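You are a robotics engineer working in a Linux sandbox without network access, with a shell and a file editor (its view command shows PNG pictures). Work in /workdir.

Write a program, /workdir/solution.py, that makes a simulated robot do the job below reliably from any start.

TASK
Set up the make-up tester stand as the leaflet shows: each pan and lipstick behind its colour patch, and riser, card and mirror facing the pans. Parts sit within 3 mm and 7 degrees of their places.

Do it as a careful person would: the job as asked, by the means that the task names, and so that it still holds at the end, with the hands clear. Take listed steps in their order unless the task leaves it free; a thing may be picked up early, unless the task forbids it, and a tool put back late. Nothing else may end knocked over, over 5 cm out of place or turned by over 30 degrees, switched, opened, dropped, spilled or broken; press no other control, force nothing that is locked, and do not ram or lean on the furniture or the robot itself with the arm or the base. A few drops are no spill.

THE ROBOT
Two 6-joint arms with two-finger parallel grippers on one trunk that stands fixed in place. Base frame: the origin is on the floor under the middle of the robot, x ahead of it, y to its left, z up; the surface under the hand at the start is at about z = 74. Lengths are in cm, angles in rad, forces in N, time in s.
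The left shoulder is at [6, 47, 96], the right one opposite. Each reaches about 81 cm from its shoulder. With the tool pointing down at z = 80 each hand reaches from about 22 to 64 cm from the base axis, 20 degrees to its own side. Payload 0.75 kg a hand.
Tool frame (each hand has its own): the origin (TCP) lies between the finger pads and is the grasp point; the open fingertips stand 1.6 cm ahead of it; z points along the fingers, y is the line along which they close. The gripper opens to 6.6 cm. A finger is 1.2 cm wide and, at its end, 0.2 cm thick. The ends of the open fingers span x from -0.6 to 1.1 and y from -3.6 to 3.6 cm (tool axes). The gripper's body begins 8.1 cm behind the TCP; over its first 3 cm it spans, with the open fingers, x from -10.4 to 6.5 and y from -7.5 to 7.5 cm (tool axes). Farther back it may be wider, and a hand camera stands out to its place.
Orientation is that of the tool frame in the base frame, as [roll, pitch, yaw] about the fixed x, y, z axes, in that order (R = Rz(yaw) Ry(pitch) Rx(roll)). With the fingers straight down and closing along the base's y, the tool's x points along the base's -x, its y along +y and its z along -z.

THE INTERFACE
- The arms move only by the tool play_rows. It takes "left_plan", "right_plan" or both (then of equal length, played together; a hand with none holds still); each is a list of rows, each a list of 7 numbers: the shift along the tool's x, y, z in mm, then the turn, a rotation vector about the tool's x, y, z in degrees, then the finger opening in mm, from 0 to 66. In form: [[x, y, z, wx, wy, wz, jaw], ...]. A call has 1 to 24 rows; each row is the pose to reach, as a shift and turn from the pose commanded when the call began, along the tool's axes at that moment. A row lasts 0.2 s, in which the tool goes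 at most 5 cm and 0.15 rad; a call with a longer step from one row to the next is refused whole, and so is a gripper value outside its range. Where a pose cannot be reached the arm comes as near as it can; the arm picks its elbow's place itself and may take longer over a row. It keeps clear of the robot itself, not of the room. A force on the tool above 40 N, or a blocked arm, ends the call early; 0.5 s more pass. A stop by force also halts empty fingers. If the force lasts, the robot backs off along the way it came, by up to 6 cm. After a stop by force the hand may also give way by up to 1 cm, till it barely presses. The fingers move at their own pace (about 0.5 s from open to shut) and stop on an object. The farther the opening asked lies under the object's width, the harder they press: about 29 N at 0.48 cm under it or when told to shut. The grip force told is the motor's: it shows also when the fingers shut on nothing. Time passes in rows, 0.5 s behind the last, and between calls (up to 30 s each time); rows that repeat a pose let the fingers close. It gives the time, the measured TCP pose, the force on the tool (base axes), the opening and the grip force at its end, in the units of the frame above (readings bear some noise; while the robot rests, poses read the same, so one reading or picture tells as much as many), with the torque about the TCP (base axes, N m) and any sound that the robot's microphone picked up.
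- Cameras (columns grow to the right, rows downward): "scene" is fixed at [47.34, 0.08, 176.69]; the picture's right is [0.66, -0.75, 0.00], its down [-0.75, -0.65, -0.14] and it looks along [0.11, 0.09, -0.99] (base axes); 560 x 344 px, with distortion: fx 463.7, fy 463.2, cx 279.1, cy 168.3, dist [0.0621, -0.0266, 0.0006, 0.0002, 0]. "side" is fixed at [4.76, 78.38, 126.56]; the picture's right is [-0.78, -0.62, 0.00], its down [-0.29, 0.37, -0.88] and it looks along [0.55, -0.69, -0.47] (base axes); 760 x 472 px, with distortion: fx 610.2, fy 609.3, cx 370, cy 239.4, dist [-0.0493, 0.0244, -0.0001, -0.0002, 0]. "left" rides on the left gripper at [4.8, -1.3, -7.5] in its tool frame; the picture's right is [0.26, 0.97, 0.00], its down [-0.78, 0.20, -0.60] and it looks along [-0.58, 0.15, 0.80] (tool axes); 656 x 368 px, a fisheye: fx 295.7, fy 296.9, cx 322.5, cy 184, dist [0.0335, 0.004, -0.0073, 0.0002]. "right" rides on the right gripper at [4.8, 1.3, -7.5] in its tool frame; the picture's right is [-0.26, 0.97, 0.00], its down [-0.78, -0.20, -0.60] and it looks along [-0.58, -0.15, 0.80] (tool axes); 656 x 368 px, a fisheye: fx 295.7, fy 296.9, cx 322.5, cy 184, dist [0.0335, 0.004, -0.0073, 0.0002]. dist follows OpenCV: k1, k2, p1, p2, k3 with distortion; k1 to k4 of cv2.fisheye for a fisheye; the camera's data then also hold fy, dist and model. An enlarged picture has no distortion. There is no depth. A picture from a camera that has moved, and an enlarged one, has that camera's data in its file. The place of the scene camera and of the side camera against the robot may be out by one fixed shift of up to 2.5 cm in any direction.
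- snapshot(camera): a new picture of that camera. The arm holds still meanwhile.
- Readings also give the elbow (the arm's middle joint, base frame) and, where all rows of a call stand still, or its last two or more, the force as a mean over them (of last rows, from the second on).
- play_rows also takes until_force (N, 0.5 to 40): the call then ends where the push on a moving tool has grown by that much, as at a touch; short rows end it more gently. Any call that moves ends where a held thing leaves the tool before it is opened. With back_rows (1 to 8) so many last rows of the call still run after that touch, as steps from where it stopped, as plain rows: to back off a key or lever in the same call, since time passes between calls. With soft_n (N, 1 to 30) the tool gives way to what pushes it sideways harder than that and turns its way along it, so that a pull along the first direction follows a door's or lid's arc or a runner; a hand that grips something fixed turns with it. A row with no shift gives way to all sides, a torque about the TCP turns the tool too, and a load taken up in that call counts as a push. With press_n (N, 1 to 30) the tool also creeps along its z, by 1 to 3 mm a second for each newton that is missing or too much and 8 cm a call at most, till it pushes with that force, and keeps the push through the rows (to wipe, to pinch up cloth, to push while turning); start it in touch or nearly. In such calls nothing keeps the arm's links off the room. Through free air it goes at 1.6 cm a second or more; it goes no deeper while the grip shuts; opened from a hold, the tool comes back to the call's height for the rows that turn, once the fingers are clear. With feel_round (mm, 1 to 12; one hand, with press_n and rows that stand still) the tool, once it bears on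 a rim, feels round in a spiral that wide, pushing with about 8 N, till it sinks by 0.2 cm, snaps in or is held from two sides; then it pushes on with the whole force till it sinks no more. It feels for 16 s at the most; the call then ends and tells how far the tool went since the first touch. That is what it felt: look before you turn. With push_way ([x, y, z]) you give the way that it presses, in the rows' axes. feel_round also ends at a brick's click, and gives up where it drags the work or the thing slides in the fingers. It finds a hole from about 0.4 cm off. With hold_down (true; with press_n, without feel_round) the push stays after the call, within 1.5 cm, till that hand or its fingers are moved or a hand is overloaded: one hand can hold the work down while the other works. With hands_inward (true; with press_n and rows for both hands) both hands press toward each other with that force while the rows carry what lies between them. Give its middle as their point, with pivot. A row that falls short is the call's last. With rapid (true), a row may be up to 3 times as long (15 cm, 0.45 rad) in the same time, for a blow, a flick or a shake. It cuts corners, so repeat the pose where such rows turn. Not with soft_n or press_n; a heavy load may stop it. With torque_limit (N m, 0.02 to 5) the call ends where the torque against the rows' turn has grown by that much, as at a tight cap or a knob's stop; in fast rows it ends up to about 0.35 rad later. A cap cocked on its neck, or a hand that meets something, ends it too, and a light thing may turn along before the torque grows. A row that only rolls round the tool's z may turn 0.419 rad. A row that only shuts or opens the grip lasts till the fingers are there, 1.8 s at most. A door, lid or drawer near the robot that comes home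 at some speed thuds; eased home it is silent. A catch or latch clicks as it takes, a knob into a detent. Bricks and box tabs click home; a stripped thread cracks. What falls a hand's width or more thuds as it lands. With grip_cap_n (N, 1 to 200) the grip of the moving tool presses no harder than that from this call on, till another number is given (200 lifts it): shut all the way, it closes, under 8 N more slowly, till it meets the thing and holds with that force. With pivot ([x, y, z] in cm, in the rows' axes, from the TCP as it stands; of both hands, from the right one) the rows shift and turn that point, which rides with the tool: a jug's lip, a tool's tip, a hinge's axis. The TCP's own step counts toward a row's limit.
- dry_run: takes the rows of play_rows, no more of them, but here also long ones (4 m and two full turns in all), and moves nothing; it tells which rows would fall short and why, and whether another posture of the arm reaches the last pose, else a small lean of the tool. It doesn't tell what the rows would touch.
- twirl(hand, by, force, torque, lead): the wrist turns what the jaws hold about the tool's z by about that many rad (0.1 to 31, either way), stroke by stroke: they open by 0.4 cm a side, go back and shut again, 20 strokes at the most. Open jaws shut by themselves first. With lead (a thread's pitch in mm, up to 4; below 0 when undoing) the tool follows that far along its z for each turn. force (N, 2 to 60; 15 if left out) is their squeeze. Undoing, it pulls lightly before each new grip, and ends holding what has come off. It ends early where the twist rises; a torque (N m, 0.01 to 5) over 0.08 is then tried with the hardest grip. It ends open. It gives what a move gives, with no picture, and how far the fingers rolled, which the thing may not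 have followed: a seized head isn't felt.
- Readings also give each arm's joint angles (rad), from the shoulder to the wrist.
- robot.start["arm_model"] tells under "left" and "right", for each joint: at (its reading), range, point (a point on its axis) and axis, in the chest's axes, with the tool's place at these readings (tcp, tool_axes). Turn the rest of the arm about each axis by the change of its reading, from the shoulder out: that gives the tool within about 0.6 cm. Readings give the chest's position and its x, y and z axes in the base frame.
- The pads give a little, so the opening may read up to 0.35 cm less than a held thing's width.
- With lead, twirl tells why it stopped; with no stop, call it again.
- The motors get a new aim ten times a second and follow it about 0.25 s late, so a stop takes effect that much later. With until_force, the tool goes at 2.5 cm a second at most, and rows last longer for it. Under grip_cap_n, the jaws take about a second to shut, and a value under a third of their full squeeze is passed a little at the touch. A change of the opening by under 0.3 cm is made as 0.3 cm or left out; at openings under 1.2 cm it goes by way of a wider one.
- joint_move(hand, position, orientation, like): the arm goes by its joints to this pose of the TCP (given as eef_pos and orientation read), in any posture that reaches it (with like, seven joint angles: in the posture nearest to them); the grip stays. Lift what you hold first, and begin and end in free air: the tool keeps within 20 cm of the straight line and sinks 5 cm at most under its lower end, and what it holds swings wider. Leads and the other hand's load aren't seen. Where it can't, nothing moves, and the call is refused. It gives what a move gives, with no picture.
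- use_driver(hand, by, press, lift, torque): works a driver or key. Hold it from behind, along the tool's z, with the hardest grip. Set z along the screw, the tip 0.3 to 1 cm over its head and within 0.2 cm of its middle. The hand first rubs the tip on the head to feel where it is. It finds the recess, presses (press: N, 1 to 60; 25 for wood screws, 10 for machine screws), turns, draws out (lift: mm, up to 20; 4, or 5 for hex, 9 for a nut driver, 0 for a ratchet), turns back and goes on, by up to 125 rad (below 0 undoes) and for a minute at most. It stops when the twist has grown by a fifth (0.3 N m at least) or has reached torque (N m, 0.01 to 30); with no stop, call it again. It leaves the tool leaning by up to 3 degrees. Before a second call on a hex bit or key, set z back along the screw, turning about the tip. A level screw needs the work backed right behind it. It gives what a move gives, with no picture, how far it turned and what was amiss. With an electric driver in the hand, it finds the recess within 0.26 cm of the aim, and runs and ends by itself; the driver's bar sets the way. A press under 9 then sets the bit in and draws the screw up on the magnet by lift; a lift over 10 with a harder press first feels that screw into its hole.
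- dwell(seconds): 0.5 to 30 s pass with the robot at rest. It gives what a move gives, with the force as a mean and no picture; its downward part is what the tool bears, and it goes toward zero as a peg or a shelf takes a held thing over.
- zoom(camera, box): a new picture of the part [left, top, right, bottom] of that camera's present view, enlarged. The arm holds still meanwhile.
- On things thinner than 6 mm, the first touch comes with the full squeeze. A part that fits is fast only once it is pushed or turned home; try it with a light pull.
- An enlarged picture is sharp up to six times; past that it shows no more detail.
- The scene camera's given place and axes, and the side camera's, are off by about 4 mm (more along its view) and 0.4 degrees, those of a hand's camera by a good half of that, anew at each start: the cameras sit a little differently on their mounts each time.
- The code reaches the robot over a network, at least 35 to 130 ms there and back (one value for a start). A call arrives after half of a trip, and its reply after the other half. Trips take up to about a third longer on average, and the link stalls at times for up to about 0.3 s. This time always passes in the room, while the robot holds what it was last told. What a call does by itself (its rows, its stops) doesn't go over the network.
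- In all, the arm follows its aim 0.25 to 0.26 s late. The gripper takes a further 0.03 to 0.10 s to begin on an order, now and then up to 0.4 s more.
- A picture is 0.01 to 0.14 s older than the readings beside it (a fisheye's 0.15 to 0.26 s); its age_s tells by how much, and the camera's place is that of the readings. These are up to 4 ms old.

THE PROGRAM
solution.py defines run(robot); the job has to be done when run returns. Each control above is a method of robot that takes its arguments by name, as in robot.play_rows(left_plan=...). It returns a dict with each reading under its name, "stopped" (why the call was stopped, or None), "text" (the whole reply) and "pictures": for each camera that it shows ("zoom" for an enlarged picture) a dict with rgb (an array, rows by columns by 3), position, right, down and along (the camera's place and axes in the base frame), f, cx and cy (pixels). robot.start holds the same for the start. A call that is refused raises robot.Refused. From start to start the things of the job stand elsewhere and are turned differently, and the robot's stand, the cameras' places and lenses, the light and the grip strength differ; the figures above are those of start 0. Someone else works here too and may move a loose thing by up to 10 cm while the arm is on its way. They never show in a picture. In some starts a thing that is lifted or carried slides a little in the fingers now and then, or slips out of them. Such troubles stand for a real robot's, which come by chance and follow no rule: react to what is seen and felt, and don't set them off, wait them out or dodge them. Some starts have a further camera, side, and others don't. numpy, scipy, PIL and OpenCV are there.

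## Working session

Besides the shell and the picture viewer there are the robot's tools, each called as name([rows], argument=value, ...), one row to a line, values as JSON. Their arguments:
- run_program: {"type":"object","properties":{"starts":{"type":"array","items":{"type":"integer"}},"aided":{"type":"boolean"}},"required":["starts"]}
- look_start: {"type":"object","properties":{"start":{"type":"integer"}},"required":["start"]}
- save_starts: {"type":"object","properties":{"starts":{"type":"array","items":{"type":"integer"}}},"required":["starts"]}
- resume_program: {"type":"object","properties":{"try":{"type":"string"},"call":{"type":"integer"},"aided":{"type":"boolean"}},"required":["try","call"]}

Start 0 reads:
t: 0.0
left_eef_pos: [44.4, 28.34, 101.44]
left_orientation: [3.135, -0.01, -3.142]
left_force: [0.3, -0.3, 0.3]
left_wrist_torque: [0.0, 0.03, 0.03]
left_gripper_width: 6.6
left_finger_force: 0.0
left_joint angles: [0.454, 0.244, 0.0, 1.403, -0.002, 1.508, 0.452]
left_elbow: [17.7, 41.3, 123.69]
right_eef_pos: [34.21, -9.02, 99.54]
right_orientation: [-3.131, -0.009, 3.142]
right_force: [0.7, -0.5, -0.1]
right_wrist_torque: [0.02, -0.02, 0.04]
right_gripper_width: 6.6
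right_finger_force: 0.1
right_joint angles: [0.932, 0.419, 0.0, 1.203, 0.002, 1.536, 0.93]
right_elbow: [16.51, -32.9, 120.98]
chest position: [-0.0, -0.01, 96.0]
chest axes: [[1.0, 0.0, 0.0], [0.0, 1.0, 0.0], [0.0, 0.0, 1.0]]
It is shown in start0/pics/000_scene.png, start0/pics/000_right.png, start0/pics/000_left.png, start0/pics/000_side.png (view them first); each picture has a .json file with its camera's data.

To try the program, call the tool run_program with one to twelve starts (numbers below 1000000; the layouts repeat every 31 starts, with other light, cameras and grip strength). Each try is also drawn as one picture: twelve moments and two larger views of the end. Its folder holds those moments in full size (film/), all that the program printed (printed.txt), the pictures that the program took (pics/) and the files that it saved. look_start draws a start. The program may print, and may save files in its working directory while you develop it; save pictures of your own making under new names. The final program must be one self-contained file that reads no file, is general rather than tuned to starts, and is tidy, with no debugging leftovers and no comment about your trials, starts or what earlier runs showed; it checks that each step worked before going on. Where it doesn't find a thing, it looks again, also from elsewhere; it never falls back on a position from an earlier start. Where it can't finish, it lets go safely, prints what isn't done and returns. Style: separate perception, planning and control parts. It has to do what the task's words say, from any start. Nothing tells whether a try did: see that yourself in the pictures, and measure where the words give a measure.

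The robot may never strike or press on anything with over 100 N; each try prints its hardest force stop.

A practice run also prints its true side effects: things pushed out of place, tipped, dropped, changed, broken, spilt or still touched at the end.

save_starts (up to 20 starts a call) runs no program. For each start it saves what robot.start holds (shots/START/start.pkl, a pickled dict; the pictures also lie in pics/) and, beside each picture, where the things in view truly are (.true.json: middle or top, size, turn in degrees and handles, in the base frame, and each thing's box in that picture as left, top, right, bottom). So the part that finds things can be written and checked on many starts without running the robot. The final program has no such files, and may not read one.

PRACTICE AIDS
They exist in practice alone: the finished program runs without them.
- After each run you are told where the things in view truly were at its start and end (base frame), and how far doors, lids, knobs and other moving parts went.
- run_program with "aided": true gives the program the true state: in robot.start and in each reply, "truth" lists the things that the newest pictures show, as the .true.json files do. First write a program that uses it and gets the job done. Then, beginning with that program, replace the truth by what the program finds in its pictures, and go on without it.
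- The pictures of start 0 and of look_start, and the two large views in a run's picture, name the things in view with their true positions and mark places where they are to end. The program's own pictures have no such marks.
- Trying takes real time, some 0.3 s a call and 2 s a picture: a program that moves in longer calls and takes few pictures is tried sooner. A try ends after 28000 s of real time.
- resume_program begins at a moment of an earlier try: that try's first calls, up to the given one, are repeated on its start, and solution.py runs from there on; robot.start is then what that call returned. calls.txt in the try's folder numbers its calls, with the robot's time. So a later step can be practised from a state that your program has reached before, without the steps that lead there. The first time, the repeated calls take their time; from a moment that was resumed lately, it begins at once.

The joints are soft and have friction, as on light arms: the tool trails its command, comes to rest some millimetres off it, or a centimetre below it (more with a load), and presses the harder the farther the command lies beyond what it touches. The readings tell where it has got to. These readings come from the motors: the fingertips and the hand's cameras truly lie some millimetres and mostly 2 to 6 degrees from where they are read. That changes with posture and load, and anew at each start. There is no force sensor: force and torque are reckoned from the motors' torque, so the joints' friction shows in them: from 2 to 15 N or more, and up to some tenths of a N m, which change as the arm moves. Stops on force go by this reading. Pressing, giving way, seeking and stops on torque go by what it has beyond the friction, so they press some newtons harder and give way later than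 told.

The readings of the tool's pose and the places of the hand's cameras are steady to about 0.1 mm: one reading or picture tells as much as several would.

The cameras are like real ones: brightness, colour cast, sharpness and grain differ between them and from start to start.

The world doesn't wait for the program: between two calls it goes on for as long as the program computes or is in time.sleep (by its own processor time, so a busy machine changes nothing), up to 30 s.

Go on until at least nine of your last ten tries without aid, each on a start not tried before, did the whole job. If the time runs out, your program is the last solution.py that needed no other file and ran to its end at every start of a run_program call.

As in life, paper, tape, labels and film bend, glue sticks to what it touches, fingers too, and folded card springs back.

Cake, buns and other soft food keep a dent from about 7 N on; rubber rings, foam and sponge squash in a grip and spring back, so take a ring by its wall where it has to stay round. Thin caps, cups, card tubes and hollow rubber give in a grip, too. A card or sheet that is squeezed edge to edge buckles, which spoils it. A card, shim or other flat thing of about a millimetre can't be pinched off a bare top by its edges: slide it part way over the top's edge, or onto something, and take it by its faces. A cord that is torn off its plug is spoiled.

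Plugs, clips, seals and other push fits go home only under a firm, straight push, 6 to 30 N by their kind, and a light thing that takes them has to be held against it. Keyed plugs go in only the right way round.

```bash
cd /workdir; ls -laR . | head -50; for f in start0/pics/*.json; do echo $f; cat $f; echo; done; nproc; free -g; python3 -c "import cv2, scipy, numpy, sys; print(cv2.__version__, scipy.__version__, numpy.__version__, sys.version)"
```

```text
.:
total 16
drwxr-xr-x  4 agent agent 4096 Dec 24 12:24 .
drwxr-xr-x 22 root  root  4096 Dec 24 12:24 ..
drwxr-xr-x  2 agent agent 4096 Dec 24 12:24 pics
drwxr-xr-x  3 agent agent 4096 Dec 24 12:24 start0

./pics:
total 8
drwxr-xr-x 2 agent agent 4096 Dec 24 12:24 .
drwxr-xr-x 4 agent agent 4096 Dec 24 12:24 ..

./start0:
total 12
drwxr-xr-x 3 agent agent 4096 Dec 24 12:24 .
drwxr-xr-x 4 agent agent 4096 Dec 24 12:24 ..
drwxr-xr-x 2 agent agent 4096 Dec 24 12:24 pics

./start0/pics:
total 1560
drwxr-xr-x 2 agent agent   4096 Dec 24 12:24 .
drwxr-xr-x 3 agent agent   4096 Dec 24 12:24 ..
-rw-r--r-- 1 agent agent    268 Jan  1  1970 000_left.json
-rw-r--r-- 1 agent agent 389827 Jan  1  1970 000_left.png
-rw-r--r-- 1 agent agent    272 Jan  1  1970 000_right.json
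-rw-r--r-- 1 agent agent 316641 Jan  1  1970 000_right.png
-rw-r--r-- 1 agent agent    269 Jan  1  1970 000_scene.json
-rw-r--r-- 1 agent agent 306457 Jan  1  1970 000_scene.png
-rw-r--r-- 1 agent agent    275 Jan  1  1970 000_side.json
-rw-r--r-- 1 agent agent 550456 Jan  1  1970 000_side.png
start0/pics/000_left.json
{"position": [39.68, 27.02, 108.91], "right": [-0.2558, 0.9667, 0.0089], "down": [0.7815, 0.2014, 0.5905], "along": [0.569, 0.158, -0.807], "f": 295.7, "cx": 322.5, "cy": 184.0, "fy": 296.9, "dist": [0.0335, 0.004, -0.0073, 0.0002], "model": "fisheye", "age_s": 0.174}
start0/pics/000_right.json
{"position": [29.48, -7.6, 107.01], "right": [0.2552, 0.9668, -0.0127], "down": [0.7807, -0.1983, 0.5926], "along": [0.5704, -0.1612, -0.8054], "f": 295.7, "cx": 322.5, "cy": 184.0, "fy": 296.9, "dist": [0.0335, 0.004, -0.0073, 0.0002], "model": "fisheye", "age_s": 0.194}
start0/pics/000_scene.json
{"position": [47.34, 0.08, 176.69], "right": [0.6576, -0.7534, 0.0], "down": [-0.7458, -0.651, -0.1414], "along": [0.1065, 0.093, -0.99], "f": 463.7, "cx": 279.1, "cy": 168.3, "fy": 463.2, "dist": [0.0621, -0.0266, 0.0006, 0.0002, 0], "model": "radial", "age_s": 0.039}
start0/pics/000_side.json
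{"position": [4.76, 78.38, 126.56], "right": [-0.7826, -0.6226, 0.0], "down": [-0.2939, 0.3694, -0.8816], "along": [0.5488, -0.6899, -0.472], "f": 610.2, "cx": 370.0, "cy": 239.4, "fy": 609.3, "dist": [-0.0493, 0.0244, -0.0001, -0.0002, 0], "model": "radial", "age_s": 0.044}
2
               total        used        free      shared  buff/cache   available
Mem:               3           0           3           0           0           3
Swap:              0           0           0
4.12.0 1.16.1 2.3.5 3.13.15 (main, Aug  5 2026, 12:25:43) [GCC 15.3.0]
```

View /workdir/start0/pics/000_scene.png

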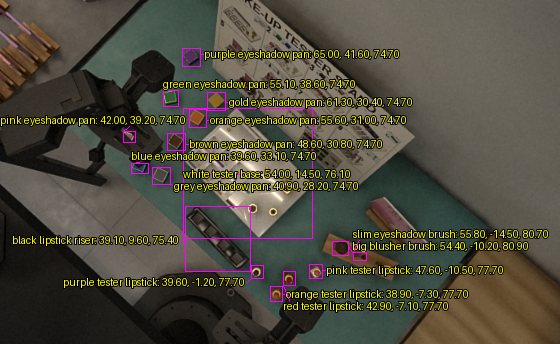

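View /workdir/start0/pics/000_right.png

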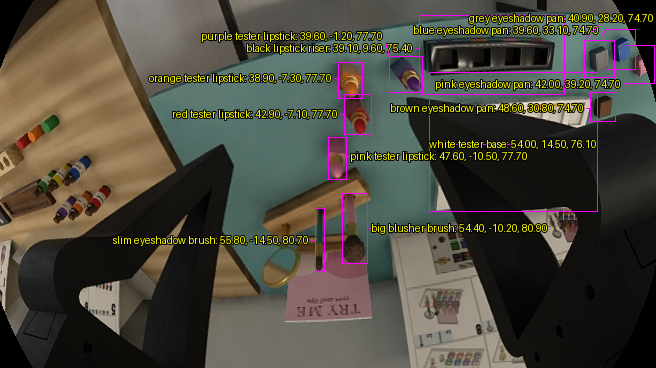

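View /workdir/start0/pics/000_left.png

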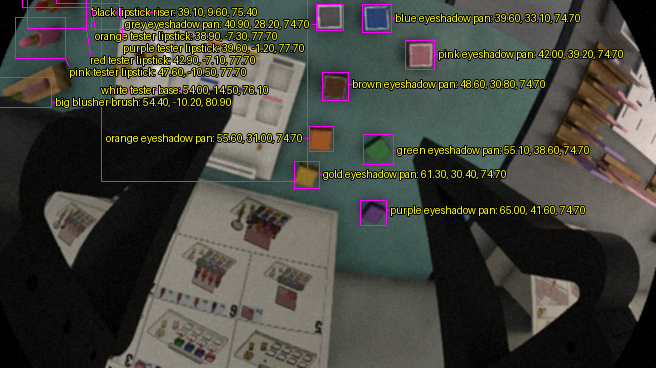

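View /workdir/start0/pics/000_side.png

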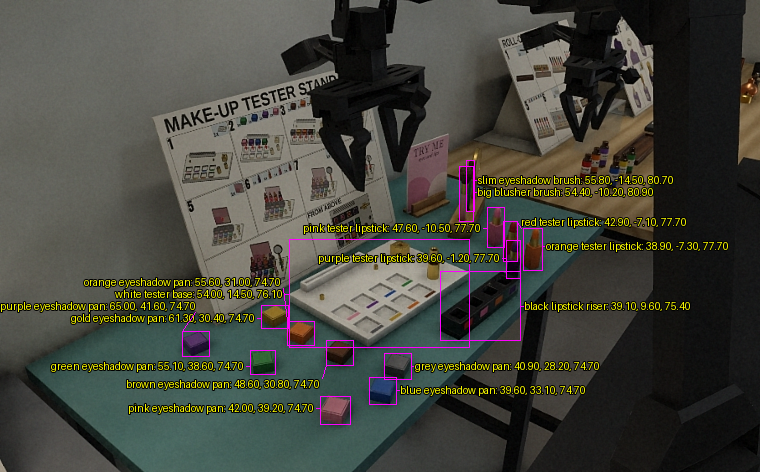

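save_starts(starts=[0,1,2,3,4,5,6,7,8,9,10,11,12,13,14,15,16,17,18,19])

```text
shots/0: start.pkl, pics/000_scene.true.json, pics/000_right.true.json, pics/000_left.true.json, pics/000_side.true.json
shots/1: start.pkl, pics/000_scene.true.json, pics/000_right.true.json, pics/000_left.true.json, pics/000_side.true.json
shots/2: start.pkl, pics/000_scene.true.json, pics/000_right.true.json, pics/000_left.true.json, pics/000_side.true.json
shots/3: start.pkl, pics/000_scene.true.json, pics/000_right.true.json, pics/000_left.true.json, pics/000_side.true.json
shots/4: start.pkl, pics/000_scene.true.json, pics/000_right.true.json, pics/000_left.true.json, pics/000_side.true.json
shots/5: start.pkl, pics/000_scene.true.json, pics/000_right.true.json, pics/000_left.true.json, pics/000_side.true.json
shots/6: start.pkl, pics/000_scene.true.json, pics/000_right.true.json, pics/000_left.true.json, pics/000_side.true.json
shots/7: start.pkl, pics/000_scene.true.json, pics/000_right.true.json, pics/000_left.true.json, pics/000_side.true.json
shots/8: start.pkl, pics/000_scene.true.json, pics/000_right.true.json, pics/000_left.true.json, pics/000_side.true.json
shots/9: start.pkl, pics/000_scene.true.json, pics/000_right.true.json, pics/000_left.true.json, pics/000_side.true.json
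shots/10: start.pkl, pics/000_scene.true.json, pics/000_right.true.json, pics/000_left.true.json, pics/000_side.true.json
shots/11: start.pkl, pics/000_scene.true.json, pics/000_right.true.json, pics/000_left.true.json, pics/000_side.true.json
shots/12: start.pkl, pics/000_scene.true.json, pics/000_right.true.json, pics/000_left.true.json, pics/000_side.true.json
shots/13: start.pkl, pics/000_scene.true.json, pics/000_right.true.json, pics/000_left.true.json, pics/000_side.true.json
shots/14: start.pkl, pics/000_scene.true.json, pics/000_right.true.json, pics/000_left.true.json, pics/000_side.true.json
shots/15: start.pkl, pics/000_scene.true.json, pics/000_right.true.json, pics/000_left.true.json, pics/000_side.true.json
shots/16: start.pkl, pics/000_scene.true.json, pics/000_right.true.json, pics/000_left.true.json, pics/000_side.true.json
shots/17: start.pkl, pics/000_scene.true.json, pics/000_right.true.json, pics/000_left.true.json, pics/000_side.true.json
shots/18: start.pkl, pics/000_scene.true.json, pics/000_right.true.json, pics/000_left.true.json, pics/000_side.true.json
shots/19: start.pkl, pics/000_scene.true.json, pics/000_right.true.json, pics/000_left.true.json, pics/000_side.true.json
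```

```bash
cd /workdir; ls shots/0 shots/0/pics; cat shots/0/pics/000_scene.true.json; echo; cat shots/0/pics/000_side.true.json | head -c 3000; python3 -c "
import pickle
s=pickle.load(open('shots/0/start.pkl','rb'))
for k,v in s.items():
    if k=='pictures':
        for c,p in v.items(): print(c,{a:(b if a!='rgb' else b.shape) for a,b in p.items()})
    else: print(k,v)
"
```

```text
shots/0:
pics
start.pkl

shots/0/pics:
000_left.json
000_left.png
000_left.true.json
000_right.json
000_right.png
000_right.true.json
000_scene.json
000_scene.png
000_scene.true.json
000_side.json
000_side.png
000_side.true.json
{"time_s": 0.0, "things": [{"name": "white tester base", "centre": [54.0, 14.5, 76.1], "size": [24.0, 16.4, 4.2], "yaw": -94.0, "tilt": 0, "foot_top_z": [74.0, 78.2], "box": [183, 108, 312, 238]}, {"name": "black lipstick riser", "centre": [39.1, 9.6, 75.4], "size": [16.0, 3.4, 2.8], "yaw": -94.0, "tilt": 0, "foot_top_z": [74.0, 76.8], "box": [185, 206, 250, 271]}, {"name": "blue eyeshadow pan", "centre": [39.6, 33.1, 74.7], "size": [2.7, 2.7, 1.5], "yaw": -70.0, "tilt": 0, "foot_top_z": [74.0, 75.5], "box": [131, 163, 148, 173]}, {"name": "grey eyeshadow pan", "centre": [40.9, 28.2, 74.7], "size": [2.7, 2.7, 1.5], "yaw": -74.0, "tilt": 0, "foot_top_z": [74.0, 75.5], "box": [152, 167, 170, 184]}, {"name": "brown eyeshadow pan", "centre": [48.6, 30.8, 74.7], "size": [2.7, 2.7, 1.5], "yaw": -81.0, "tilt": 0, "foot_top_z": [74.0, 75.5], "box": [167, 133, 185, 150]}, {"name": "pink eyeshadow pan", "centre": [42.0, 39.2, 74.7], "size": [2.7, 2.7, 1.5], "yaw": -69.0, "tilt": 0, "foot_top_z": [74.0, 75.5], "box": [123, 131, 135, 142]}, {"name": "orange eyeshadow pan", "centre": [55.6, 31.0, 74.7], "size": [2.7, 2.7, 1.5], "yaw": 11.0, "tilt": 0, "foot_top_z": [74.0, 75.5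], "box": [189, 109, 206, 127]}, {"name": "green eyeshadow pan", "centre": [55.1, 38.6, 74.7], "size": [2.7, 2.7, 1.5], "yaw": 54.0, "tilt": 0, "foot_top_z": [74.0, 75.5], "box": [163, 90, 178, 106]}, {"name": "gold eyeshadow pan", "centre": [61.3, 30.4, 74.7], "size": [2.7, 2.7, 1.5], "yaw": 174.0, "tilt": 0, "foot_top_z": [74.0, 75.5], "box": [207, 92, 225, 110]}, {"name": "purple eyeshadow pan", "centre": [65.0, 41.6, 74.7], "size": [2.7, 2.7, 1.5], "yaw": -102.0, "tilt": 0, "foot_top_z": [74.0, 75.5], "box": [182, 48, 200, 66]}, {"name": "orange tester lipstick", "centre": [38.9, -7.3, 77.7], "size": [1.9, 1.9, 7.3], "yaw": -117.0, "tilt": 0, "foot_top_z": [74.0, 81.3], "box": [270, 286, 282, 301]}, {"name": "purple tester lipstick", "centre": [39.6, -1.2, 77.7], "size": [1.9, 1.9, 7.3], "yaw": -62.0, "tilt": 0, "foot_top_z": [74.0, 81.3], "box": [251, 265, 263, 278]}, {"name": "red tester lipstick", "centre": [42.9, -7.1, 77.7], "size": [1.9, 1.9, 7.3], "yaw": -68.0, "tilt": 0, "foot_top_z": [74.0, 81.3], "box": [283, 271, 295, 285]}, {"name": "pink tester lipstick", "centre": [47.6, -10.5, 77.7], "size": [1.9, 1.9, 7.3], "yaw": -108.0, "tilt": 0, "foot_top_z": [74.0, 81.3], "box": [309, 264, 322, 278]}, {"name": "big blusher brush", "centre": [54.4, -10.2, 80.9], "size": [2.5, 2.4, 13.0], "yaw": -72.0, "tilt": 0, "foot_top_z": [74.4, 87.3], "box": [332, 241, 348, 255]}, {"name": "slim eyeshadow brush", "centre": [55.8, -14.5, 80.7], "size": [0.9, 0.9, 12.5], "yaw": -72.0, "tilt": 0, "foot_top_z": [74.4, 86.9], "box": [353, 252, 366, 260]}]}
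{"time_s": 0.0, "things": [{"name": "white tester base", "centre": [54.0, 14.5, 76.1], "size": [24.0, 16.4, 4.2], "yaw": -94.0, "tilt": 0, "foot_top_z": [74.0, 78.2], "box": [289, 239, 469, 347]}, {"name": "black lipstick riser", "centre": [39.1, 9.6, 75.4], "size": [16.0, 3.4, 2.8], "yaw": -94.0, "tilt": 0, "foot_top_z": [74.0, 76.8], "box": [440, 271, 520, 340]}, {"name": "blue eyeshadow pan", "centre": [39.6, 33.1, 74.7], "size": [2.7, 2.7, 1.5], "yaw": -70.0, "tilt": 0, "foot_top_z": [74.0, 75.5], "box": [369, 377, 396, 404]}, {"name": "grey eyeshadow pan", "centre": [40.9, 28.2, 74.7], "size": [2.7, 2.7, 1.5], "yaw": -74.0, "tilt": 0, "foot_top_z": [74.0, 75.5], "box": [384, 353, 411, 379]}, {"name": "brown eyeshadow pan", "centre": [48.6, 30.8, 74.7], "size": [2.7, 2.7, 1.5], "yaw": -81.0, "tilt": 0, "foot_top_z": [74.0, 75.5], "box": [326, 340, 353, 365]}, {"name": "pink eyeshadow pan", "centre": [42.0, 39.2, 74.7], "size": [2.7, 2.7, 1.5], "yaw": -69.0, "tilt": 0, "foot_top_z": [74.0, 75.5], "box": [320, 396, 350, 424]}, {"name": "orange eyeshadow pan", "centre": [55.6, 31.0, 74.7], "size": [2.7, 2.7, 1.5], "yaw": 11.0, "tilt": 0, "foot_top_z": [74.0, 75.5], "box": [287, 321, 314, 345]}, {"name": "green eyeshadow pan", "centre": [55.1, 38.6, 74.7], "size": [2.7, 2.7, 1.5], "yaw": 54.0, "tilt": 0, "foot_top_z": [74.0, 75.5], "box": [250, 350, 275, 374]}, {"name": "gold eyeshadow pan", "centre": [61.3, 30.4, 74.7], "size": [2.7, 2.7, 1.5], "yaw": 174.0, "tilt": 0, "foot_top_z": [74.0, 75.5], "box": [261, 305, 288, 328]}, {"name": "purple eyeshadow pan", "centre": [65.0, 41.6, 74.7], "size": [2.7, 2.7, 1.5], "yaw": -102.0, "tilt": 0, "foot_top_z": [74.0, 75.5], "box": [182, 331, 209, 356]}, {"name": "orange tester lipstick", "centre": [38.9, -7.3, 77.7], "size": [1.9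, 1.9, 7.3], "yaw": -117.0, "tilt": 0, "foot_top_z": [74.0, 81.3], "box": [523, 228, 542, 270]}, {"name": "purple tester lipstick", "centre": [39.6, -1.2, 77.7], "size": [1.9, 1.9, 7.3], "yaw": -62.0, "tilt": 0, "foot_top_z": [74.0, 81.3], "box": [506, 240, 520, 278]}, {"name": "red tester lipstick", "centre": [42.9, -7.1, 77.7], "size": [1.9, 1.9, 7.3], "yaw": -68.0, "tilt": 0, "foot_top_z": [74.0, 81.3], "box": [503, 221, 517, 261]}, {"name": "pink tester lipstick", "centre": [47.6, -10.5, 77.7], "size": [1.9, 1.9, 7.3], "yaw": -108.0, "tilt": 0, "foot_top_z": [74.0, 81.3], "box": [487, 207, 504, 247]}, {"name": "big blusher brush", "centre": [54.4, -10.2, 80.9], "size": [2.5, 2.4, 13.0], "yaw": -72.0, "tilt": 0, "foot_top_z": [74.4, 87.3], "box": [459, 166, 473, 221]}, {"name": "slim eyeshadow brush", "centre": [55.8, -14.5, 80.7], "size": [0.9, 0.9, 12.5], "yaw": -72.0, "tilt": 0, "foot_top_z": [74.4, 86.9], "box": [466, 160, 474, 211]}]}stopped None
text t: 0.0
left_eef_pos: [44.4, 28.34, 101.44]
left_orientation: [3.135, -0.01, -3.142]
left_force: [0.3, -0.3, 0.3]
left_wrist_torque: [0.0, 0.03, 0.03]
left_gripper_width: 6.6
left_finger_force: 0.0
left_joint angles: [0.454, 0.244, 0.0, 1.403, -0.002, 1.508, 0.452]
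left_elbow: [17.7, 41.3, 123.69]
right_eef_pos: [34.21, -9.02, 99.54]
right_orientation: [-3.131, -0.009, 3.142]
right_force: [0.7, -0.5, -0.1]
right_wrist_torque: [0.02, -0.02, 0.04]
right_gripper_width: 6.6
right_finger_force: 0.1
right_joint angles: [0.932, 0.419, 0.0, 1.203, 0.002, 1.536, 0.93]
right_elbow: [16.51, -32.9, 120.98]
chest position: [-0.0, -0.01, 96.0]
chest axes: [[1.0, 0.0, 0.0], [0.0, 1.0, 0.0], [0.0, 0.0, 1.0]]
t 0.0
left_eef_pos [44.4, 28.34, 101.44]
left_orientation [3.135, -0.01, -3.142]
left_force [0.3, -0.3, 0.3]
left_wrist_torque [0.0, 0.03, 0.03]
left_gripper_width 6.6
left_finger_force 0.0
left_joint angles [0.454, 0.244, 0.0, 1.403, -0.002, 1.508, 0.452]
left_elbow [17.7, 41.3, 123.69]
right_eef_pos [34.21, -9.02, 99.54]
right_orientation [-3.131, -0.009, 3.142]
right_force [0.7, -0.5, -0.1]
right_wrist_torque [0.02, -0.02, 0.04]
right_gripper_width 6.6
right_finger_force 0.1
right_joint angles [0.932, 0.419, 0.0, 1.203, 0.002, 1.536, 0.93]
right_elbow [16.51, -32.9, 120.98]
chest position [-0.0, -0.01, 96.0]
chest axes [[1.0, 0.0, 0.0], [0.0, 1.0, 0.0], [0.0, 0.0, 1.0]]
scene {'position': array([4.7340e+01, 8.0000e-02, 1.7669e+02]), 'right': array([ 0.6576, -0.7534,  0.    ]), 'down': array([-0.7458, -0.651 , -0.1414]), 'along': array([ 0.1065,  0.093 , -0.99  ]), 'f': 463.7, 'cx': 279.1, 'cy': 168.3, 'fy': 463.2, 'dist': array([ 0.0621, -0.0266,  0.0006,  0.0002,  0.    ]), 'model': 'radial', 'age_s': 0.039, 'rgb': (344, 560, 3)}
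right {'position': array([ 29.48,  -7.6 , 107.01]), 'right': array([ 0.2552,  0.9668, -0.0127]), 'down': array([ 0.7807, -0.1983,  0.5926]), 'along': array([ 0.5704, -0.1612, -0.8054]), 'f': 295.7, 'cx': 322.5, 'cy': 184.0, 'fy': 296.9, 'dist': array([ 0.0335,  0.004 , -0.0073,  0.0002]), 'model': 'fisheye', 'age_s': 0.194, 'rgb': (368, 656, 3)}
left {'position': array([ 39.68,  27.02, 108.91]), 'right': array([-0.2558,  0.9667,  0.0089]), 'down': array([0.7815, 0.2014, 0.5905]), 'along': array([ 0.569,  0.158, -0.807]), 'f': 295.7, 'cx': 322.5, 'cy': 184.0, 'fy': 296.9, 'dist': array([ 0.0335,  0.004 , -0.0073,  0.0002]), 'model': 'fisheye', 'age_s': 0.174, 'rgb': (368, 656, 3)}
side {'position': array([  4.76,  78.38, 126.56]), 'right': array([-0.7826, -0.6226,  0.    ]), 'down': array([-0.2939,  0.3694, -0.8816]), 'along': array([ 0.5488, -0.6899, -0.472 ]), 'f': 610.2, 'cx': 370.0, 'cy': 239.4, 'fy': 609.3, 'dist': array([-0.0493,  0.0244, -0.0001, -0.0002,  0.    ]), 'model': 'radial', 'age_s': 0.044, 'rgb': (472, 760, 3)}
arm_model {'left': {'at': [0.45379, 0.24382, 0.0, 1.40307, -0.00192, 1.50744, 0.45256], 'range': [[-3.05433, 3.05433], [-1.81514, 1.22173], [0.0, 0.0], [0.03491, 3.10669], [-3.05433, 3.05433], [-1.8326, 2.19911], [-3.05433, 3.05433]], 'point': [[6.0, 47.0, -4.8], [6.0, 47.0, 0.0], [6.0, 47.0, 0.0], [17.7, 41.29, 27.68], [35.63, 32.55, 26.15], [44.59, 28.18, 25.39], [44.48, 28.26, 14.92]], 'axis': [[0.0, 0.0, -1.0], [0.4383, 0.8988, 0.0], [0.0, 0.0, 0.0], [0.4383, 0.8988, 0.0], [-0.8962, 0.437, 0.0761], [0.4385, 0.8988, 0.002], [0.0106, -0.0073, 0.9999]], 'slides': [False, False, False, False, False, False, False], 'tcp': [44.39, 28.33, 5.42], 'tool_axes': [[-1.0, 0.0004, 0.0098], [0.0005, 1.0, 0.0073], [-0.0098, 0.0073, -0.9999]]}, 'right': {'at':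 [0.93166, 0.41836, 0.0, 1.20183, 0.00105, 1.53554, 0.93009], 'range': [[-3.05433, 3.05433], [-1.81514, 1.22173], [0.0, 0.0], [0.03491, 3.10669], [-3.05433, 3.05433], [-1.8326, 2.19911], [-3.05433, 3.05433]], 'point': [[6.0, -47.0, -4.81], [6.0, -47.0, 0.0], [6.0, -47.0, 0.0], [16.52, -32.85, 24.99], [28.43, -16.82, 24.01], [34.39, -8.8, 23.52], [34.29, -8.91, 13.04]], 'axis': [[0.0, 0.0, 1.0], [-0.8026, 0.5965, 0.0], [0.0, 0.0, 0.0], [-0.8026, 0.5965, 0.0], [0.5958, 0.8016, -0.0493], [-0.8026, 0.5966, 0.001], [-0.0092, -0.0107, -0.9999]], 'slides': [False, False, False, False, False, False, False], 'tcp': [34.21, -9.02, 3.54], 'tool_axes': [[-1.0, -0.0006, 0.0084], [-0.0007, 0.9999, -0.0107], [-0.0084, -0.0107, -0.9999]]}}
```

save_starts(starts=[20,21,22,23,24,25,26,27,28,29,30,31,32,33,34,35,36,37,38,39])

```text
shots/20: start.pkl, pics/000_scene.true.json, pics/000_right.true.json, pics/000_left.true.json, pics/000_side.true.json
shots/21: start.pkl, pics/000_scene.true.json, pics/000_right.true.json, pics/000_left.true.json, pics/000_side.true.json
shots/22: start.pkl, pics/000_scene.true.json, pics/000_right.true.json, pics/000_left.true.json, pics/000_side.true.json
shots/23: start.pkl, pics/000_scene.true.json, pics/000_right.true.json, pics/000_left.true.json, pics/000_side.true.json
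shots/24: start.pkl, pics/000_scene.true.json, pics/000_right.true.json, pics/000_left.true.json, pics/000_side.true.json
shots/25: start.pkl, pics/000_scene.true.json, pics/000_right.true.json, pics/000_left.true.json, pics/000_side.true.json
shots/26: start.pkl, pics/000_scene.true.json, pics/000_right.true.json, pics/000_left.true.json, pics/000_side.true.json
shots/27: start.pkl, pics/000_scene.true.json, pics/000_right.true.json, pics/000_left.true.json, pics/000_side.true.json
shots/28: start.pkl, pics/000_scene.true.json, pics/000_right.true.json, pics/000_left.true.json, pics/000_side.true.json
shots/29: start.pkl, pics/000_scene.true.json, pics/000_right.true.json, pics/000_left.true.json, pics/000_side.true.json
shots/30: start.pkl, pics/000_scene.true.json, pics/000_right.true.json, pics/000_left.true.json, pics/000_side.true.json
shots/31: start.pkl, pics/000_scene.true.json, pics/000_right.true.json, pics/000_left.true.json, pics/000_side.true.json
shots/32: start.pkl, pics/000_scene.true.json, pics/000_right.true.json, pics/000_left.true.json, pics/000_side.true.json
shots/33: start.pkl, pics/000_scene.true.json, pics/000_right.true.json, pics/000_left.true.json, pics/000_side.true.json
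shots/34: start.pkl, pics/000_scene.true.json, pics/000_right.true.json, pics/000_left.true.json, pics/000_side.true.json
shots/35: start.pkl, pics/000_scene.true.json, pics/000_right.true.json, pics/000_left.true.json, pics/000_side.true.json
shots/36: start.pkl, pics/000_scene.true.json, pics/000_right.true.json, pics/000_left.true.json, pics/000_side.true.json
shots/37: start.pkl, pics/000_scene.true.json, pics/000_right.true.json, pics/000_left.true.json, pics/000_side.true.json
shots/38: start.pkl, pics/000_scene.true.json, pics/000_right.true.json, pics/000_left.true.json, pics/000_side.true.json
shots/39: start.pkl, pics/000_scene.true.json, pics/000_right.true.json, pics/000_left.true.json, pics/000_side.true.json
```

```bash
cd /workdir; cat > solution.py <<'EOF'
import numpy as np
from PIL import Image
def run(robot):
    def z(cam, box, name):
        r = robot.zoom(camera=cam, box=box)
        p = r['pictures']['zoom']
        print(name, {k: v for k, v in p.items() if k != 'rgb'}, p['rgb'].shape)
        Image.fromarray(p['rgb']).save(name + '.png')
        print(r['text'])
    z('side', [150, 70, 400, 290], 'z_leaf')
    z('side', [160, 110, 290, 200], 'z_leaf1')
    z('side', [260, 90, 390, 180], 'z_leaf2')
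    z('side', [175, 180, 305, 290], 'z_leaf3')
    z('side', [270, 160, 400, 260], 'z_leaf4')
    z('side', [280, 220, 530, 360], 'z_base')
    z('side', [390, 120, 560, 290], 'z_holder')
    z('scene', [170, 100, 330, 280], 'z_sbase')
    z('scene', [300, 180, 420, 290], 'z_sholder')
    z('right', [240, 150, 400, 340], 'z_rholder')
    z('left', [100, 170, 350, 368], 'z_lleaf')
EOF
python3 - <<'EOF'
import pickle, json
from PIL import Image
import numpy as np
for i in range(40):
    s=pickle.load(open(f'shots/{i}/start.pkl','rb'))
    P=s['pictures']
    print(i, [(c,P[c]['rgb'].shape[:2], round(P[c]['f']), np.round(P[c]['position']).tolist() if c in('scene','side') else '') for c in P], s['left_eef_pos'], s['right_eef_pos'], s['chest position'])
EOF
```

```text
0 [('scene', (344, 560), 464, [47.0, 0.0, 177.0]), ('right', (368, 656), 296, ''), ('left', (368, 656), 296, ''), ('side', (472, 760), 610, [5.0, 78.0, 127.0])] [44.4, 28.34, 101.44] [34.21, -9.02, 99.54] [-0.0, -0.01, 96.0]
1 [('scene', (344, 560), 310, [63.0, 5.0, 174.0]), ('right', (368, 656), 296, ''), ('left', (368, 656), 296, ''), ('side', (472, 760), 610, [21.0, 89.0, 109.0])] [34.76, 23.28, 108.26] [34.29, -8.89, 104.28] [0.01, 0.01, 96.01]
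2 [('scene', (344, 560), 287, [47.0, -5.0, 177.0]), ('right', (368, 656), 296, ''), ('left', (368, 656), 296, ''), ('side', (472, 760), 610, [3.0, 88.0, 105.0])] [42.69, 31.35, 102.81] [28.26, -6.61, 105.77] [-0.01, 0.01, 96.01]
3 [('scene', (344, 560), 464, [55.0, -28.0, 203.0]), ('right', (368, 656), 296, ''), ('left', (368, 656), 296, ''), ('side', (472, 760), 610, [23.0, -66.0, 112.0])] [44.3, 30.79, 98.98] [35.17, -3.65, 96.44] [-0.0, 0.01, 96.01]
4 [('scene', (344, 560), 443, [26.0, -16.0, 169.0]), ('right', (368, 656), 296, ''), ('left', (368, 656), 296, ''), ('side', (472, 760), 610, [1.0, 79.0, 113.0])] [37.69, 28.25, 108.49] [35.02, -4.93, 100.41] [-0.01, -0.0, 96.0]
5 [('scene', (344, 560), 464, [54.0, 29.0, 211.0]), ('right', (368, 656), 296, ''), ('left', (368, 656), 296, ''), ('side', (472, 760), 610, [9.0, 96.0, 104.0])] [41.58, 34.02, 98.83] [35.37, -1.17, 96.42] [-0.0, 0.01, 96.0]
6 [('scene', (344, 560), 438, [58.0, -35.0, 191.0]), ('right', (368, 656), 296, ''), ('left', (368, 656), 296, ''), ('side', (472, 760), 533, [32.0, 88.0, 117.0])] [33.16, 25.58, 106.29] [36.14, -66.89, 95.37] [0.01, 0.01, 96.01]
7 [('scene', (344, 560), 336, [49.0, -12.0, 172.0]), ('right', (368, 656), 296, ''), ('left', (368, 656), 296, ''), ('side', (472, 760), 610, [6.0, 116.0, 132.0])] [33.97, 24.45, 109.13] [35.14, -4.07, 96.47] [0.0, 0.0, 95.99]
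8 [('scene', (344, 560), 414, [56.0, 25.0, 187.0]), ('right', (368, 656), 296, ''), ('left', (368, 656), 296, ''), ('side', (472, 760), 569, [11.0, 76.0, 128.0])] [35.13, 22.72, 103.16] [36.67, -66.7, 105.79] [0.0, 0.01, 95.99]
9 [('scene', (344, 560), 464, [51.0, -2.0, 194.0]), ('right', (368, 656), 296, ''), ('left', (368, 656), 296, ''), ('side', (472, 760), 604, [19.0, 87.0, 109.0])] [42.5, 25.88, 100.04] [36.22, -66.8, 95.21] [0.0, -0.01, 96.0]
10 [('scene', (344, 560), 423, [23.0, 11.0, 175.0]), ('right', (368, 656), 296, ''), ('left', (368, 656), 296, ''), ('side', (472, 760), 610, [18.0, 91.0, 108.0])] [39.69, 35.91, 99.83] [34.81, -6.43, 102.01] [-0.0, -0.0, 95.99]
11 [('scene', (344, 560), 374, [60.0, 19.0, 175.0]), ('right', (368, 656), 296, ''), ('left', (368, 656), 296, ''), ('side', (472, 760), 602, [-1.0, 78.0, 124.0])] [35.62, 21.92, 103.36] [34.51, -7.79, 96.54] [0.01, 0.0, 96.01]
12 [('scene', (344, 560), 464, [61.0, 16.0, 171.0]), ('right', (368, 656), 296, ''), ('left', (368, 656), 296, ''), ('side', (472, 760), 610, [9.0, 115.0, 127.0])] [43.8, 33.52, 105.59] [35.22, -3.46, 96.46] [0.01, -0.01, 95.99]
13 [('scene', (344, 560), 387, [57.0, 20.0, 174.0]), ('right', (368, 656), 296, ''), ('left', (368, 656), 296, ''), ('side', (472, 760), 610, [16.0, -69.0, 109.0])] [35.61, 21.93, 99.52] [35.17, -3.25, 96.41] [0.01, -0.01, 96.0]
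14 [('scene', (344, 560), 464, [11.0, 15.0, 170.0]), ('right', (368, 656), 296, ''), ('left', (368, 656), 296, ''), ('side', (472, 760), 610, [-15.0, 118.0, 110.0])] [38.94, 40.04, 98.89] [35.09, -4.82, 100.64] [0.0, -0.0, 96.0]
15 [('scene', (344, 560), 388, [28.0, 37.0, 170.0]), ('right', (368, 656), 296, ''), ('left', (368, 656), 296, ''), ('side', (472, 760), 574, [16.0, 83.0, 122.0])] [40.74, 25.02, 103.21] [28.55, -4.96, 105.24] [0.02, -0.01, 95.99]
16 [('scene', (344, 560), 464, [6.0, 11.0, 220.0]), ('right', (368, 656), 296, ''), ('left', (368, 656), 296, ''), ('side', (472, 760), 541, [32.0, 87.0, 113.0])] [31.66, 15.9, 108.81] [36.32, -67.13, 103.82] [-0.02, 0.0, 96.0]
17 [('scene', (344, 560), 405, [65.0, -26.0, 191.0]), ('right', (368, 656), 296, ''), ('left', (368, 656), 296, ''), ('side', (472, 760), 610, [1.0, 75.0, 130.0])] [35.3, 22.47, 105.34] [36.97, -65.52, 95.2] [-0.01, 0.01, 96.0]
18 [('scene', (344, 560), 426, [14.0, 13.0, 177.0]), ('right', (368, 656), 296, ''), ('left', (368, 656), 296, ''), ('side', (472, 760), 600, [13.0, 93.0, 121.0])] [44.57, 35.31, 101.1] [34.41, -7.96, 96.48] [-0.02, 0.0, 96.01]
19 [('scene', (344, 560), 422, [12.0, -25.0, 186.0]), ('right', (368, 656), 296, ''), ('left', (368, 656), 296, ''), ('side', (472, 760), 610, [0.0, -95.0, 121.0])] [39.4, 30.03, 102.36] [37.49, -64.65, 95.25] [0.01, -0.01, 96.01]
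20 [('scene', (344, 560), 464, [11.0, 46.0, 204.0]), ('right', (368, 656), 296, ''), ('left', (368, 656), 296, ''), ('side', (472, 760), 610, [-1.0, 126.0, 116.0])] [35.69, 30.76, 100.73] [35.33, -1.25, 96.39] [0.01, 0.01, 96.0]
21 [('scene', (344, 560), 464, [23.0, 7.0, 172.0]), ('right', (368, 656), 296, ''), ('left', (368, 656), 296, ''), ('side', (472, 760), 610, [3.0, 77.0, 120.0])] [41.37, 33.05, 99.85] [33.54, -11.21, 101.69] [0.0, -0.01, 95.99]
22 [('scene', (344, 560), 381, [49.0, 19.0, 178.0]), ('right', (368, 656), 296, ''), ('left', (368, 656), 296, ''), ('side', (472, 760), 610, [16.0, -67.0, 116.0])] [35.77, 21.55, 99.28] [34.14, -9.47, 104.36] [-0.0, -0.01, 95.99]
23 [('scene', (344, 560), 413, [8.0, -7.0, 184.0]), ('right', (368, 656), 296, ''), ('left', (368, 656), 296, ''), ('side', (472, 760), 534, [25.0, 82.0, 116.0])] [36.87, 31.75, 102.84] [37.09, -65.3, 95.19] [0.0, 0.01, 96.0]
24 [('scene', (344, 560), 382, [67.0, 21.0, 177.0]), ('right', (368, 656), 296, ''), ('left', (368, 656), 296, ''), ('side', (472, 760), 610, [-24.0, 107.0, 132.0])] [33.69, 29.05, 108.73] [34.6, -7.45, 98.99] [0.0, 0.01, 96.0]
25 [('scene', (344, 560), 435, [21.0, 2.0, 172.0]), ('right', (368, 656), 296, ''), ('left', (368, 656), 296, ''), ('side', (472, 760), 599, [13.0, 82.0, 123.0])] [41.34, 28.61, 104.77] [27.78, -8.27, 107.32] [0.0, -0.0, 96.01]
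26 [('scene', (344, 560), 284, [50.0, 10.0, 175.0]), ('right', (368, 656), 296, ''), ('left', (368, 656), 296, ''), ('side', (472, 760), 610, [-9.0, 118.0, 121.0])] [38.57, 34.12, 108.83] [34.95, -5.55, 101.86] [0.01, 0.01, 96.01]
27 [('scene', (344, 560), 464, [-4.0, 5.0, 204.0]), ('right', (368, 656), 296, ''), ('left', (368, 656), 296, ''), ('side', (472, 760), 610, [-6.0, 122.0, 129.0])] [40.86, 40.43, 107.14] [35.35, 0.76, 96.31] [-0.0, -0.02, 95.98]
28 [('scene', (344, 560), 395, [26.0, 35.0, 169.0]), ('right', (368, 656), 296, ''), ('left', (368, 656), 296, ''), ('side', (472, 760), 610, [18.0, 88.0, 106.0])] [30.06, 18.75, 107.91] [33.76, -10.72, 101.48] [0.01, -0.0, 95.99]
29 [('scene', (344, 560), 318, [54.0, 14.0, 177.0]), ('right', (368, 656), 296, ''), ('left', (368, 656), 296, ''), ('side', (472, 760), 610, [15.0, -65.0, 105.0])] [32.23, 26.7, 109.07] [34.61, -7.74, 103.73] [-0.0, 0.01, 96.01]
30 [('scene', (344, 560), 419, [59.0, -23.0, 192.0]), ('right', (368, 656), 296, ''), ('left', (368, 656), 296, ''), ('side', (472, 760), 610, [11.0, -103.0, 115.0])] [42.16, 24.49, 102.05] [36.78, -66.3, 103.8] [-0.0, -0.01, 96.0]
31 [('scene', (344, 560), 378, [22.0, -10.0, 172.0]), ('right', (368, 656), 296, ''), ('left', (368, 656), 296, ''), ('side', (472, 760), 610, [23.0, 91.0, 111.0])] [42.12, 26.78, 100.89] [27.81, -8.19, 105.78] [-0.0, 0.01, 95.99]
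32 [('scene', (344, 560), 332, [59.0, -15.0, 171.0]), ('right', (368, 656), 296, ''), ('left', (368, 656), 296, ''), ('side', (472, 760), 610, [0.0, 76.0, 121.0])] [32.54, 26.28, 108.02] [34.72, -6.82, 101.76] [0.03, 0.01, 96.0]
33 [('scene', (344, 560), 377, [49.0, 31.0, 176.0]), ('right', (368, 656), 296, ''), ('left', (368, 656), 296, ''), ('side', (472, 760), 610, [24.0, 94.0, 113.0])] [34.66, 23.46, 109.11] [34.26, -9.09, 101.94] [0.01, 0.01, 95.98]
34 [('scene', (344, 560), 403, [63.0, 41.0, 168.0]), ('right', (368, 656), 296, ''), ('left', (368, 656), 296, ''), ('side', (472, 760), 610, [-12.0, 114.0, 110.0])] [41.43, 30.34, 105.59] [35.27, -3.12, 101.54] [0.01, -0.02, 95.99]
35 [('scene', (344, 560), 366, [51.0, 21.0, 176.0]), ('right', (368, 656), 296, ''), ('left', (368, 656), 296, ''), ('side', (472, 760), 610, [-9.0, 114.0, 116.0])] [34.82, 29.2, 99.69] [28.61, -4.57, 105.3] [0.01, -0.01, 96.0]
36 [('scene', (344, 560), 325, [58.0, 2.0, 174.0]), ('right', (368, 656), 296, ''), ('left', (368, 656), 296, ''), ('side', (472, 760), 610, [3.0, 127.0, 127.0])] [37.17, 33.72, 108.11] [28.92, -2.25, 103.59] [-0.01, 0.02, 96.01]
37 [('scene', (344, 560), 431, [65.0, -38.0, 189.0]), ('right', (368, 656), 296, ''), ('left', (368, 656), 296, ''), ('side', (472, 760), 566, [13.0, 81.0, 122.0])] [37.78, 25.88, 106.51] [36.15, -66.88, 95.47] [0.02, -0.0, 95.99]
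38 [('scene', (344, 560), 346, [50.0, 8.0, 175.0]), ('right', (368, 656), 296, ''), ('left', (368, 656), 296, ''), ('side', (472, 760), 610, [-7.0, 116.0, 114.0])] [34.49, 23.7, 108.84] [33.99, -9.93, 102.57] [0.0, -0.0, 95.99]
39 [('scene', (344, 560), 366, [61.0, 43.0, 168.0]), ('right', (368, 656), 296, ''), ('left', (368, 656), 296, ''), ('side', (472, 760), 610, [23.0, 84.0, 124.0])] [39.59, 27.65, 101.66] [34.85, -6.38, 102.84] [0.0, -0.0, 96.0]
```

run_program(starts=[0])

```text
start 0: the program ran to its end; ended at 3 s after 11 calls; force stops 0; side effects: none; picture: runs/003_start0/film.png
truly, at the start (base frame, cm): white tester base middle [54.0, 14.5, 76.1], turned -94.0 degrees; black lipstick riser middle [39.1, 9.6, 75.4], turned -94.0 degrees; blue eyeshadow pan middle [39.6, 33.1, 74.7], turned -70.0 degrees; grey eyeshadow pan middle [40.9, 28.2, 74.7], turned -74.0 degrees; brown eyeshadow pan middle [48.6, 30.8, 74.7], turned -81.0 degrees; pink eyeshadow pan middle [42.0, 39.2, 74.7], turned -69.0 degrees; orange eyeshadow pan middle [55.6, 31.0, 74.7], turned 11.0 degrees; green eyeshadow pan middle [55.1, 38.6, 74.7], turned 54.0 degrees; gold eyeshadow pan middle [61.3, 30.4, 74.7], turned 174.0 degrees; purple eyeshadow pan middle [65.0, 41.6, 74.7], turned -102.0 degrees; orange tester lipstick middle [38.9, -7.3, 77.7], turned -117.0 degrees; purple tester lipstick middle [39.6, -1.2, 77.7], turned -62.0 degrees; red tester lipstick middle [42.9, -7.1, 77.7], turned -68.0 degrees; pink tester lipstick middle [47.6, -10.5, 77.7], turned -108.0 degrees; big blusher brush middle [54.4, -10.2, 80.9], turned -72.0 degrees; slim eyeshadow brush middle [55.8, -14.5, 80.7], turned -72.0 degrees
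truly, at the end (base frame, cm): white tester base middle [54.0, 14.5, 76.1], turned -94.0 degrees; black lipstick riser middle [39.1, 9.6, 75.4], turned -94.0 degrees; blue eyeshadow pan middle [39.6, 33.1, 74.7], turned -70.0 degrees; grey eyeshadow pan middle [40.9, 28.2, 74.7], turned -74.0 degrees; brown eyeshadow pan middle [48.6, 30.8, 74.7], turned -81.0 degrees; pink eyeshadow pan middle [42.0, 39.2, 74.7], turned -69.0 degrees; orange eyeshadow pan middle [55.6, 31.0, 74.7], turned 11.0 degrees; green eyeshadow pan middle [55.1, 38.6, 74.7], turned 54.0 degrees; gold eyeshadow pan middle [61.3, 30.4, 74.7], turned 174.0 degrees; purple eyeshadow pan middle [65.0, 41.6, 74.7], turned -102.0 degrees; orange tester lipstick middle [38.9, -7.3, 77.7], turned -117.0 degrees; purple tester lipstick middle [39.6, -1.2, 77.7], turned -62.0 degrees; red tester lipstick middle [42.9, -7.1, 77.7], turned -68.0 degrees; pink tester lipstick middle [47.6, -10.5, 77.7], turned -108.0 degrees; big blusher brush middle [54.4, -10.2, 80.9], turned -72.0 degrees; slim eyeshadow brush middle [55.8, -14.5, 80.7], turned -72.0 degrees
473, 760, 3)
5.21 times; it has an f, cx and cy of its own
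z_leaf3 {'position': array([  4.76,  78.38, 126.56]), 'right': array([-0.7826, -0.6226,  0.    ]), 'down': array([-0.2939,  0.3694, -0.8816]), 'along': array([ 0.5488, -0.6899, -0.472 ]), 'f': 2605.7, 'cx': 937.2, 'cy': 255.0, 'age_s': 0.031} (473, 760, 3)
4.27 times; it has an f, cx and cy of its own
z_leaf4 {'position': array([  4.76,  78.38, 126.56]), 'right': array([-0.7826, -0.6226,  0.    ]), 'down': array([-0.2939,  0.3694, -0.8816]), 'along': array([ 0.5488, -0.6899, -0.472 ]), 'f': 2874.1, 'cx': 545.2, 'cy': 375.1, 'age_s': 0.035} (473, 760, 3)
4.71 times; it has an f, cx and cy of its own
z_base {'position': array([  4.76,  78.38, 126.56]), 'right': array([-0.7826, -0.6226,  0.    ]), 'down': array([-0.2939,  0.3694, -0.8816]), 'along': array([ 0.5488, -0.6899, -0.472 ]), 'f': 1846.9, 'cx': 273.1, 'cy': 82.0, 'age_s': 0.02} (473, 760, 3)
3.03 times; it has an f, cx and cy of its own
z_holder {'position': array([  4.76,  78.38, 126.56]), 'right': array([-0.7826, -0.6226,  0.    ]), 'down': array([-0.2939,  0.3694, -0.8816]), 'along': array([ 0.5488, -0.6899, -0.472 ]), 'f': 1683.8, 'cx': 88.4, 'cy': 332.0, 'age_s': 0.032} (473, 760, 3)
2.76 times; it has an f, cx and cy of its own
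z_sbase {'position': array([4.7340e+01, 8.0000e-02, 1.7669e+02]), 'right': array([ 0.6576, -0.7534,  0.    ]), 'down': array([-0.7458, -0.651 , -0.1414]), 'along': array([ 0.1065,  0.093 , -0.99  ]), 'f': 887.2, 'cx': 335.3, 'cy': 130.5, 'age_s': 0.048} (344, 560, 3)
1.91 times; it has an f, cx and cy of its own
z_sholder {'position': array([4.7340e+01, 8.0000e-02, 1.7669e+02]), 'right': array([ 0.6576, -0.7534,  0.    ]), 'down': array([-0.7458, -0.651 , -0.1414]), 'along': array([ 0.1065,  0.093 , -0.99  ]), 'f': 1453.6, 'cx': 27.7, 'cy': -36.5, 'age_s': 0.032} (344, 560, 3)
3.13 times; it has an f, cx and cy of its own
z_rholder {'position': array([ 29.49,  -7.58, 106.99]), 'right': array([ 0.2551,  0.9668, -0.0107]), 'down': array([ 0.7812, -0.1996,  0.5916]), 'along': array([ 0.5699, -0.1593, -0.8062]), 'f': 928.7, 'cx': 337.2, 'cy': 109.0, 'age_s': 0.171} (656, 656, 3)
3.14 times; it has an f, cx and cy of its own
z_lleaf {'position': array([ 39.68,  27.01, 108.92]), 'right': array([-0.2556,  0.9667,  0.0089]), 'down': array([0.7815, 0.2012, 0.5906]), 'along': array([ 0.5692,  0.158 , -0.8069]), 'f': 555.8, 'cx': 597.2, 'cy': 97.7, 'age_s': 0.156} (656, 656, 3)
1.88 times; it has an f, cx and cy of its own
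```

```bash
cd /workdir; ls -R runs/003_start0 | head -60; cat runs/003_start0/calls.txt; ls
```

```text
runs/003_start0:
calls.txt
film
film.png
pics
printed.txt
solution.py
z_base.png
z_holder.png
z_leaf.png
z_leaf1.png
z_leaf2.png
z_leaf3.png
z_leaf4.png
z_lleaf.png
z_rholder.png
z_sbase.png
z_sholder.png

runs/003_start0/film:
00_0s.png
01_0s.png
02_0s.png
03_0s.png
04_0s.png
05_0s.png
06_3s.png
07_3s.png
08_3s.png
09_3s.png
10_3s.png
11_3s.png

runs/003_start0/pics:
000_left.json
000_left.png
000_right.json
000_right.png
000_scene.json
000_scene.png
000_side.json
000_side.png
001_zoom.json
001_zoom.png
002_zoom.json
002_zoom.png
003_zoom.json
003_zoom.png
004_zoom.json
004_zoom.png
005_zoom.json
005_zoom.png
006_zoom.json
006_zoom.png
007_zoom.json
007_zoom.png
008_zoom.json
008_zoom.png
009_zoom.json
009_zoom.png
1 0.1 s zoom
2 0.4 s zoom
3 0.7 s zoom
4 0.9 s zoom
5 1.2 s zoom
6 1.6 s zoom
7 1.9 s zoom
8 2.2 s zoom
9 2.4 s zoom
10 2.5 s zoom
11 2.9 s zoom
pics
runs
shots
solution.py
start0
```

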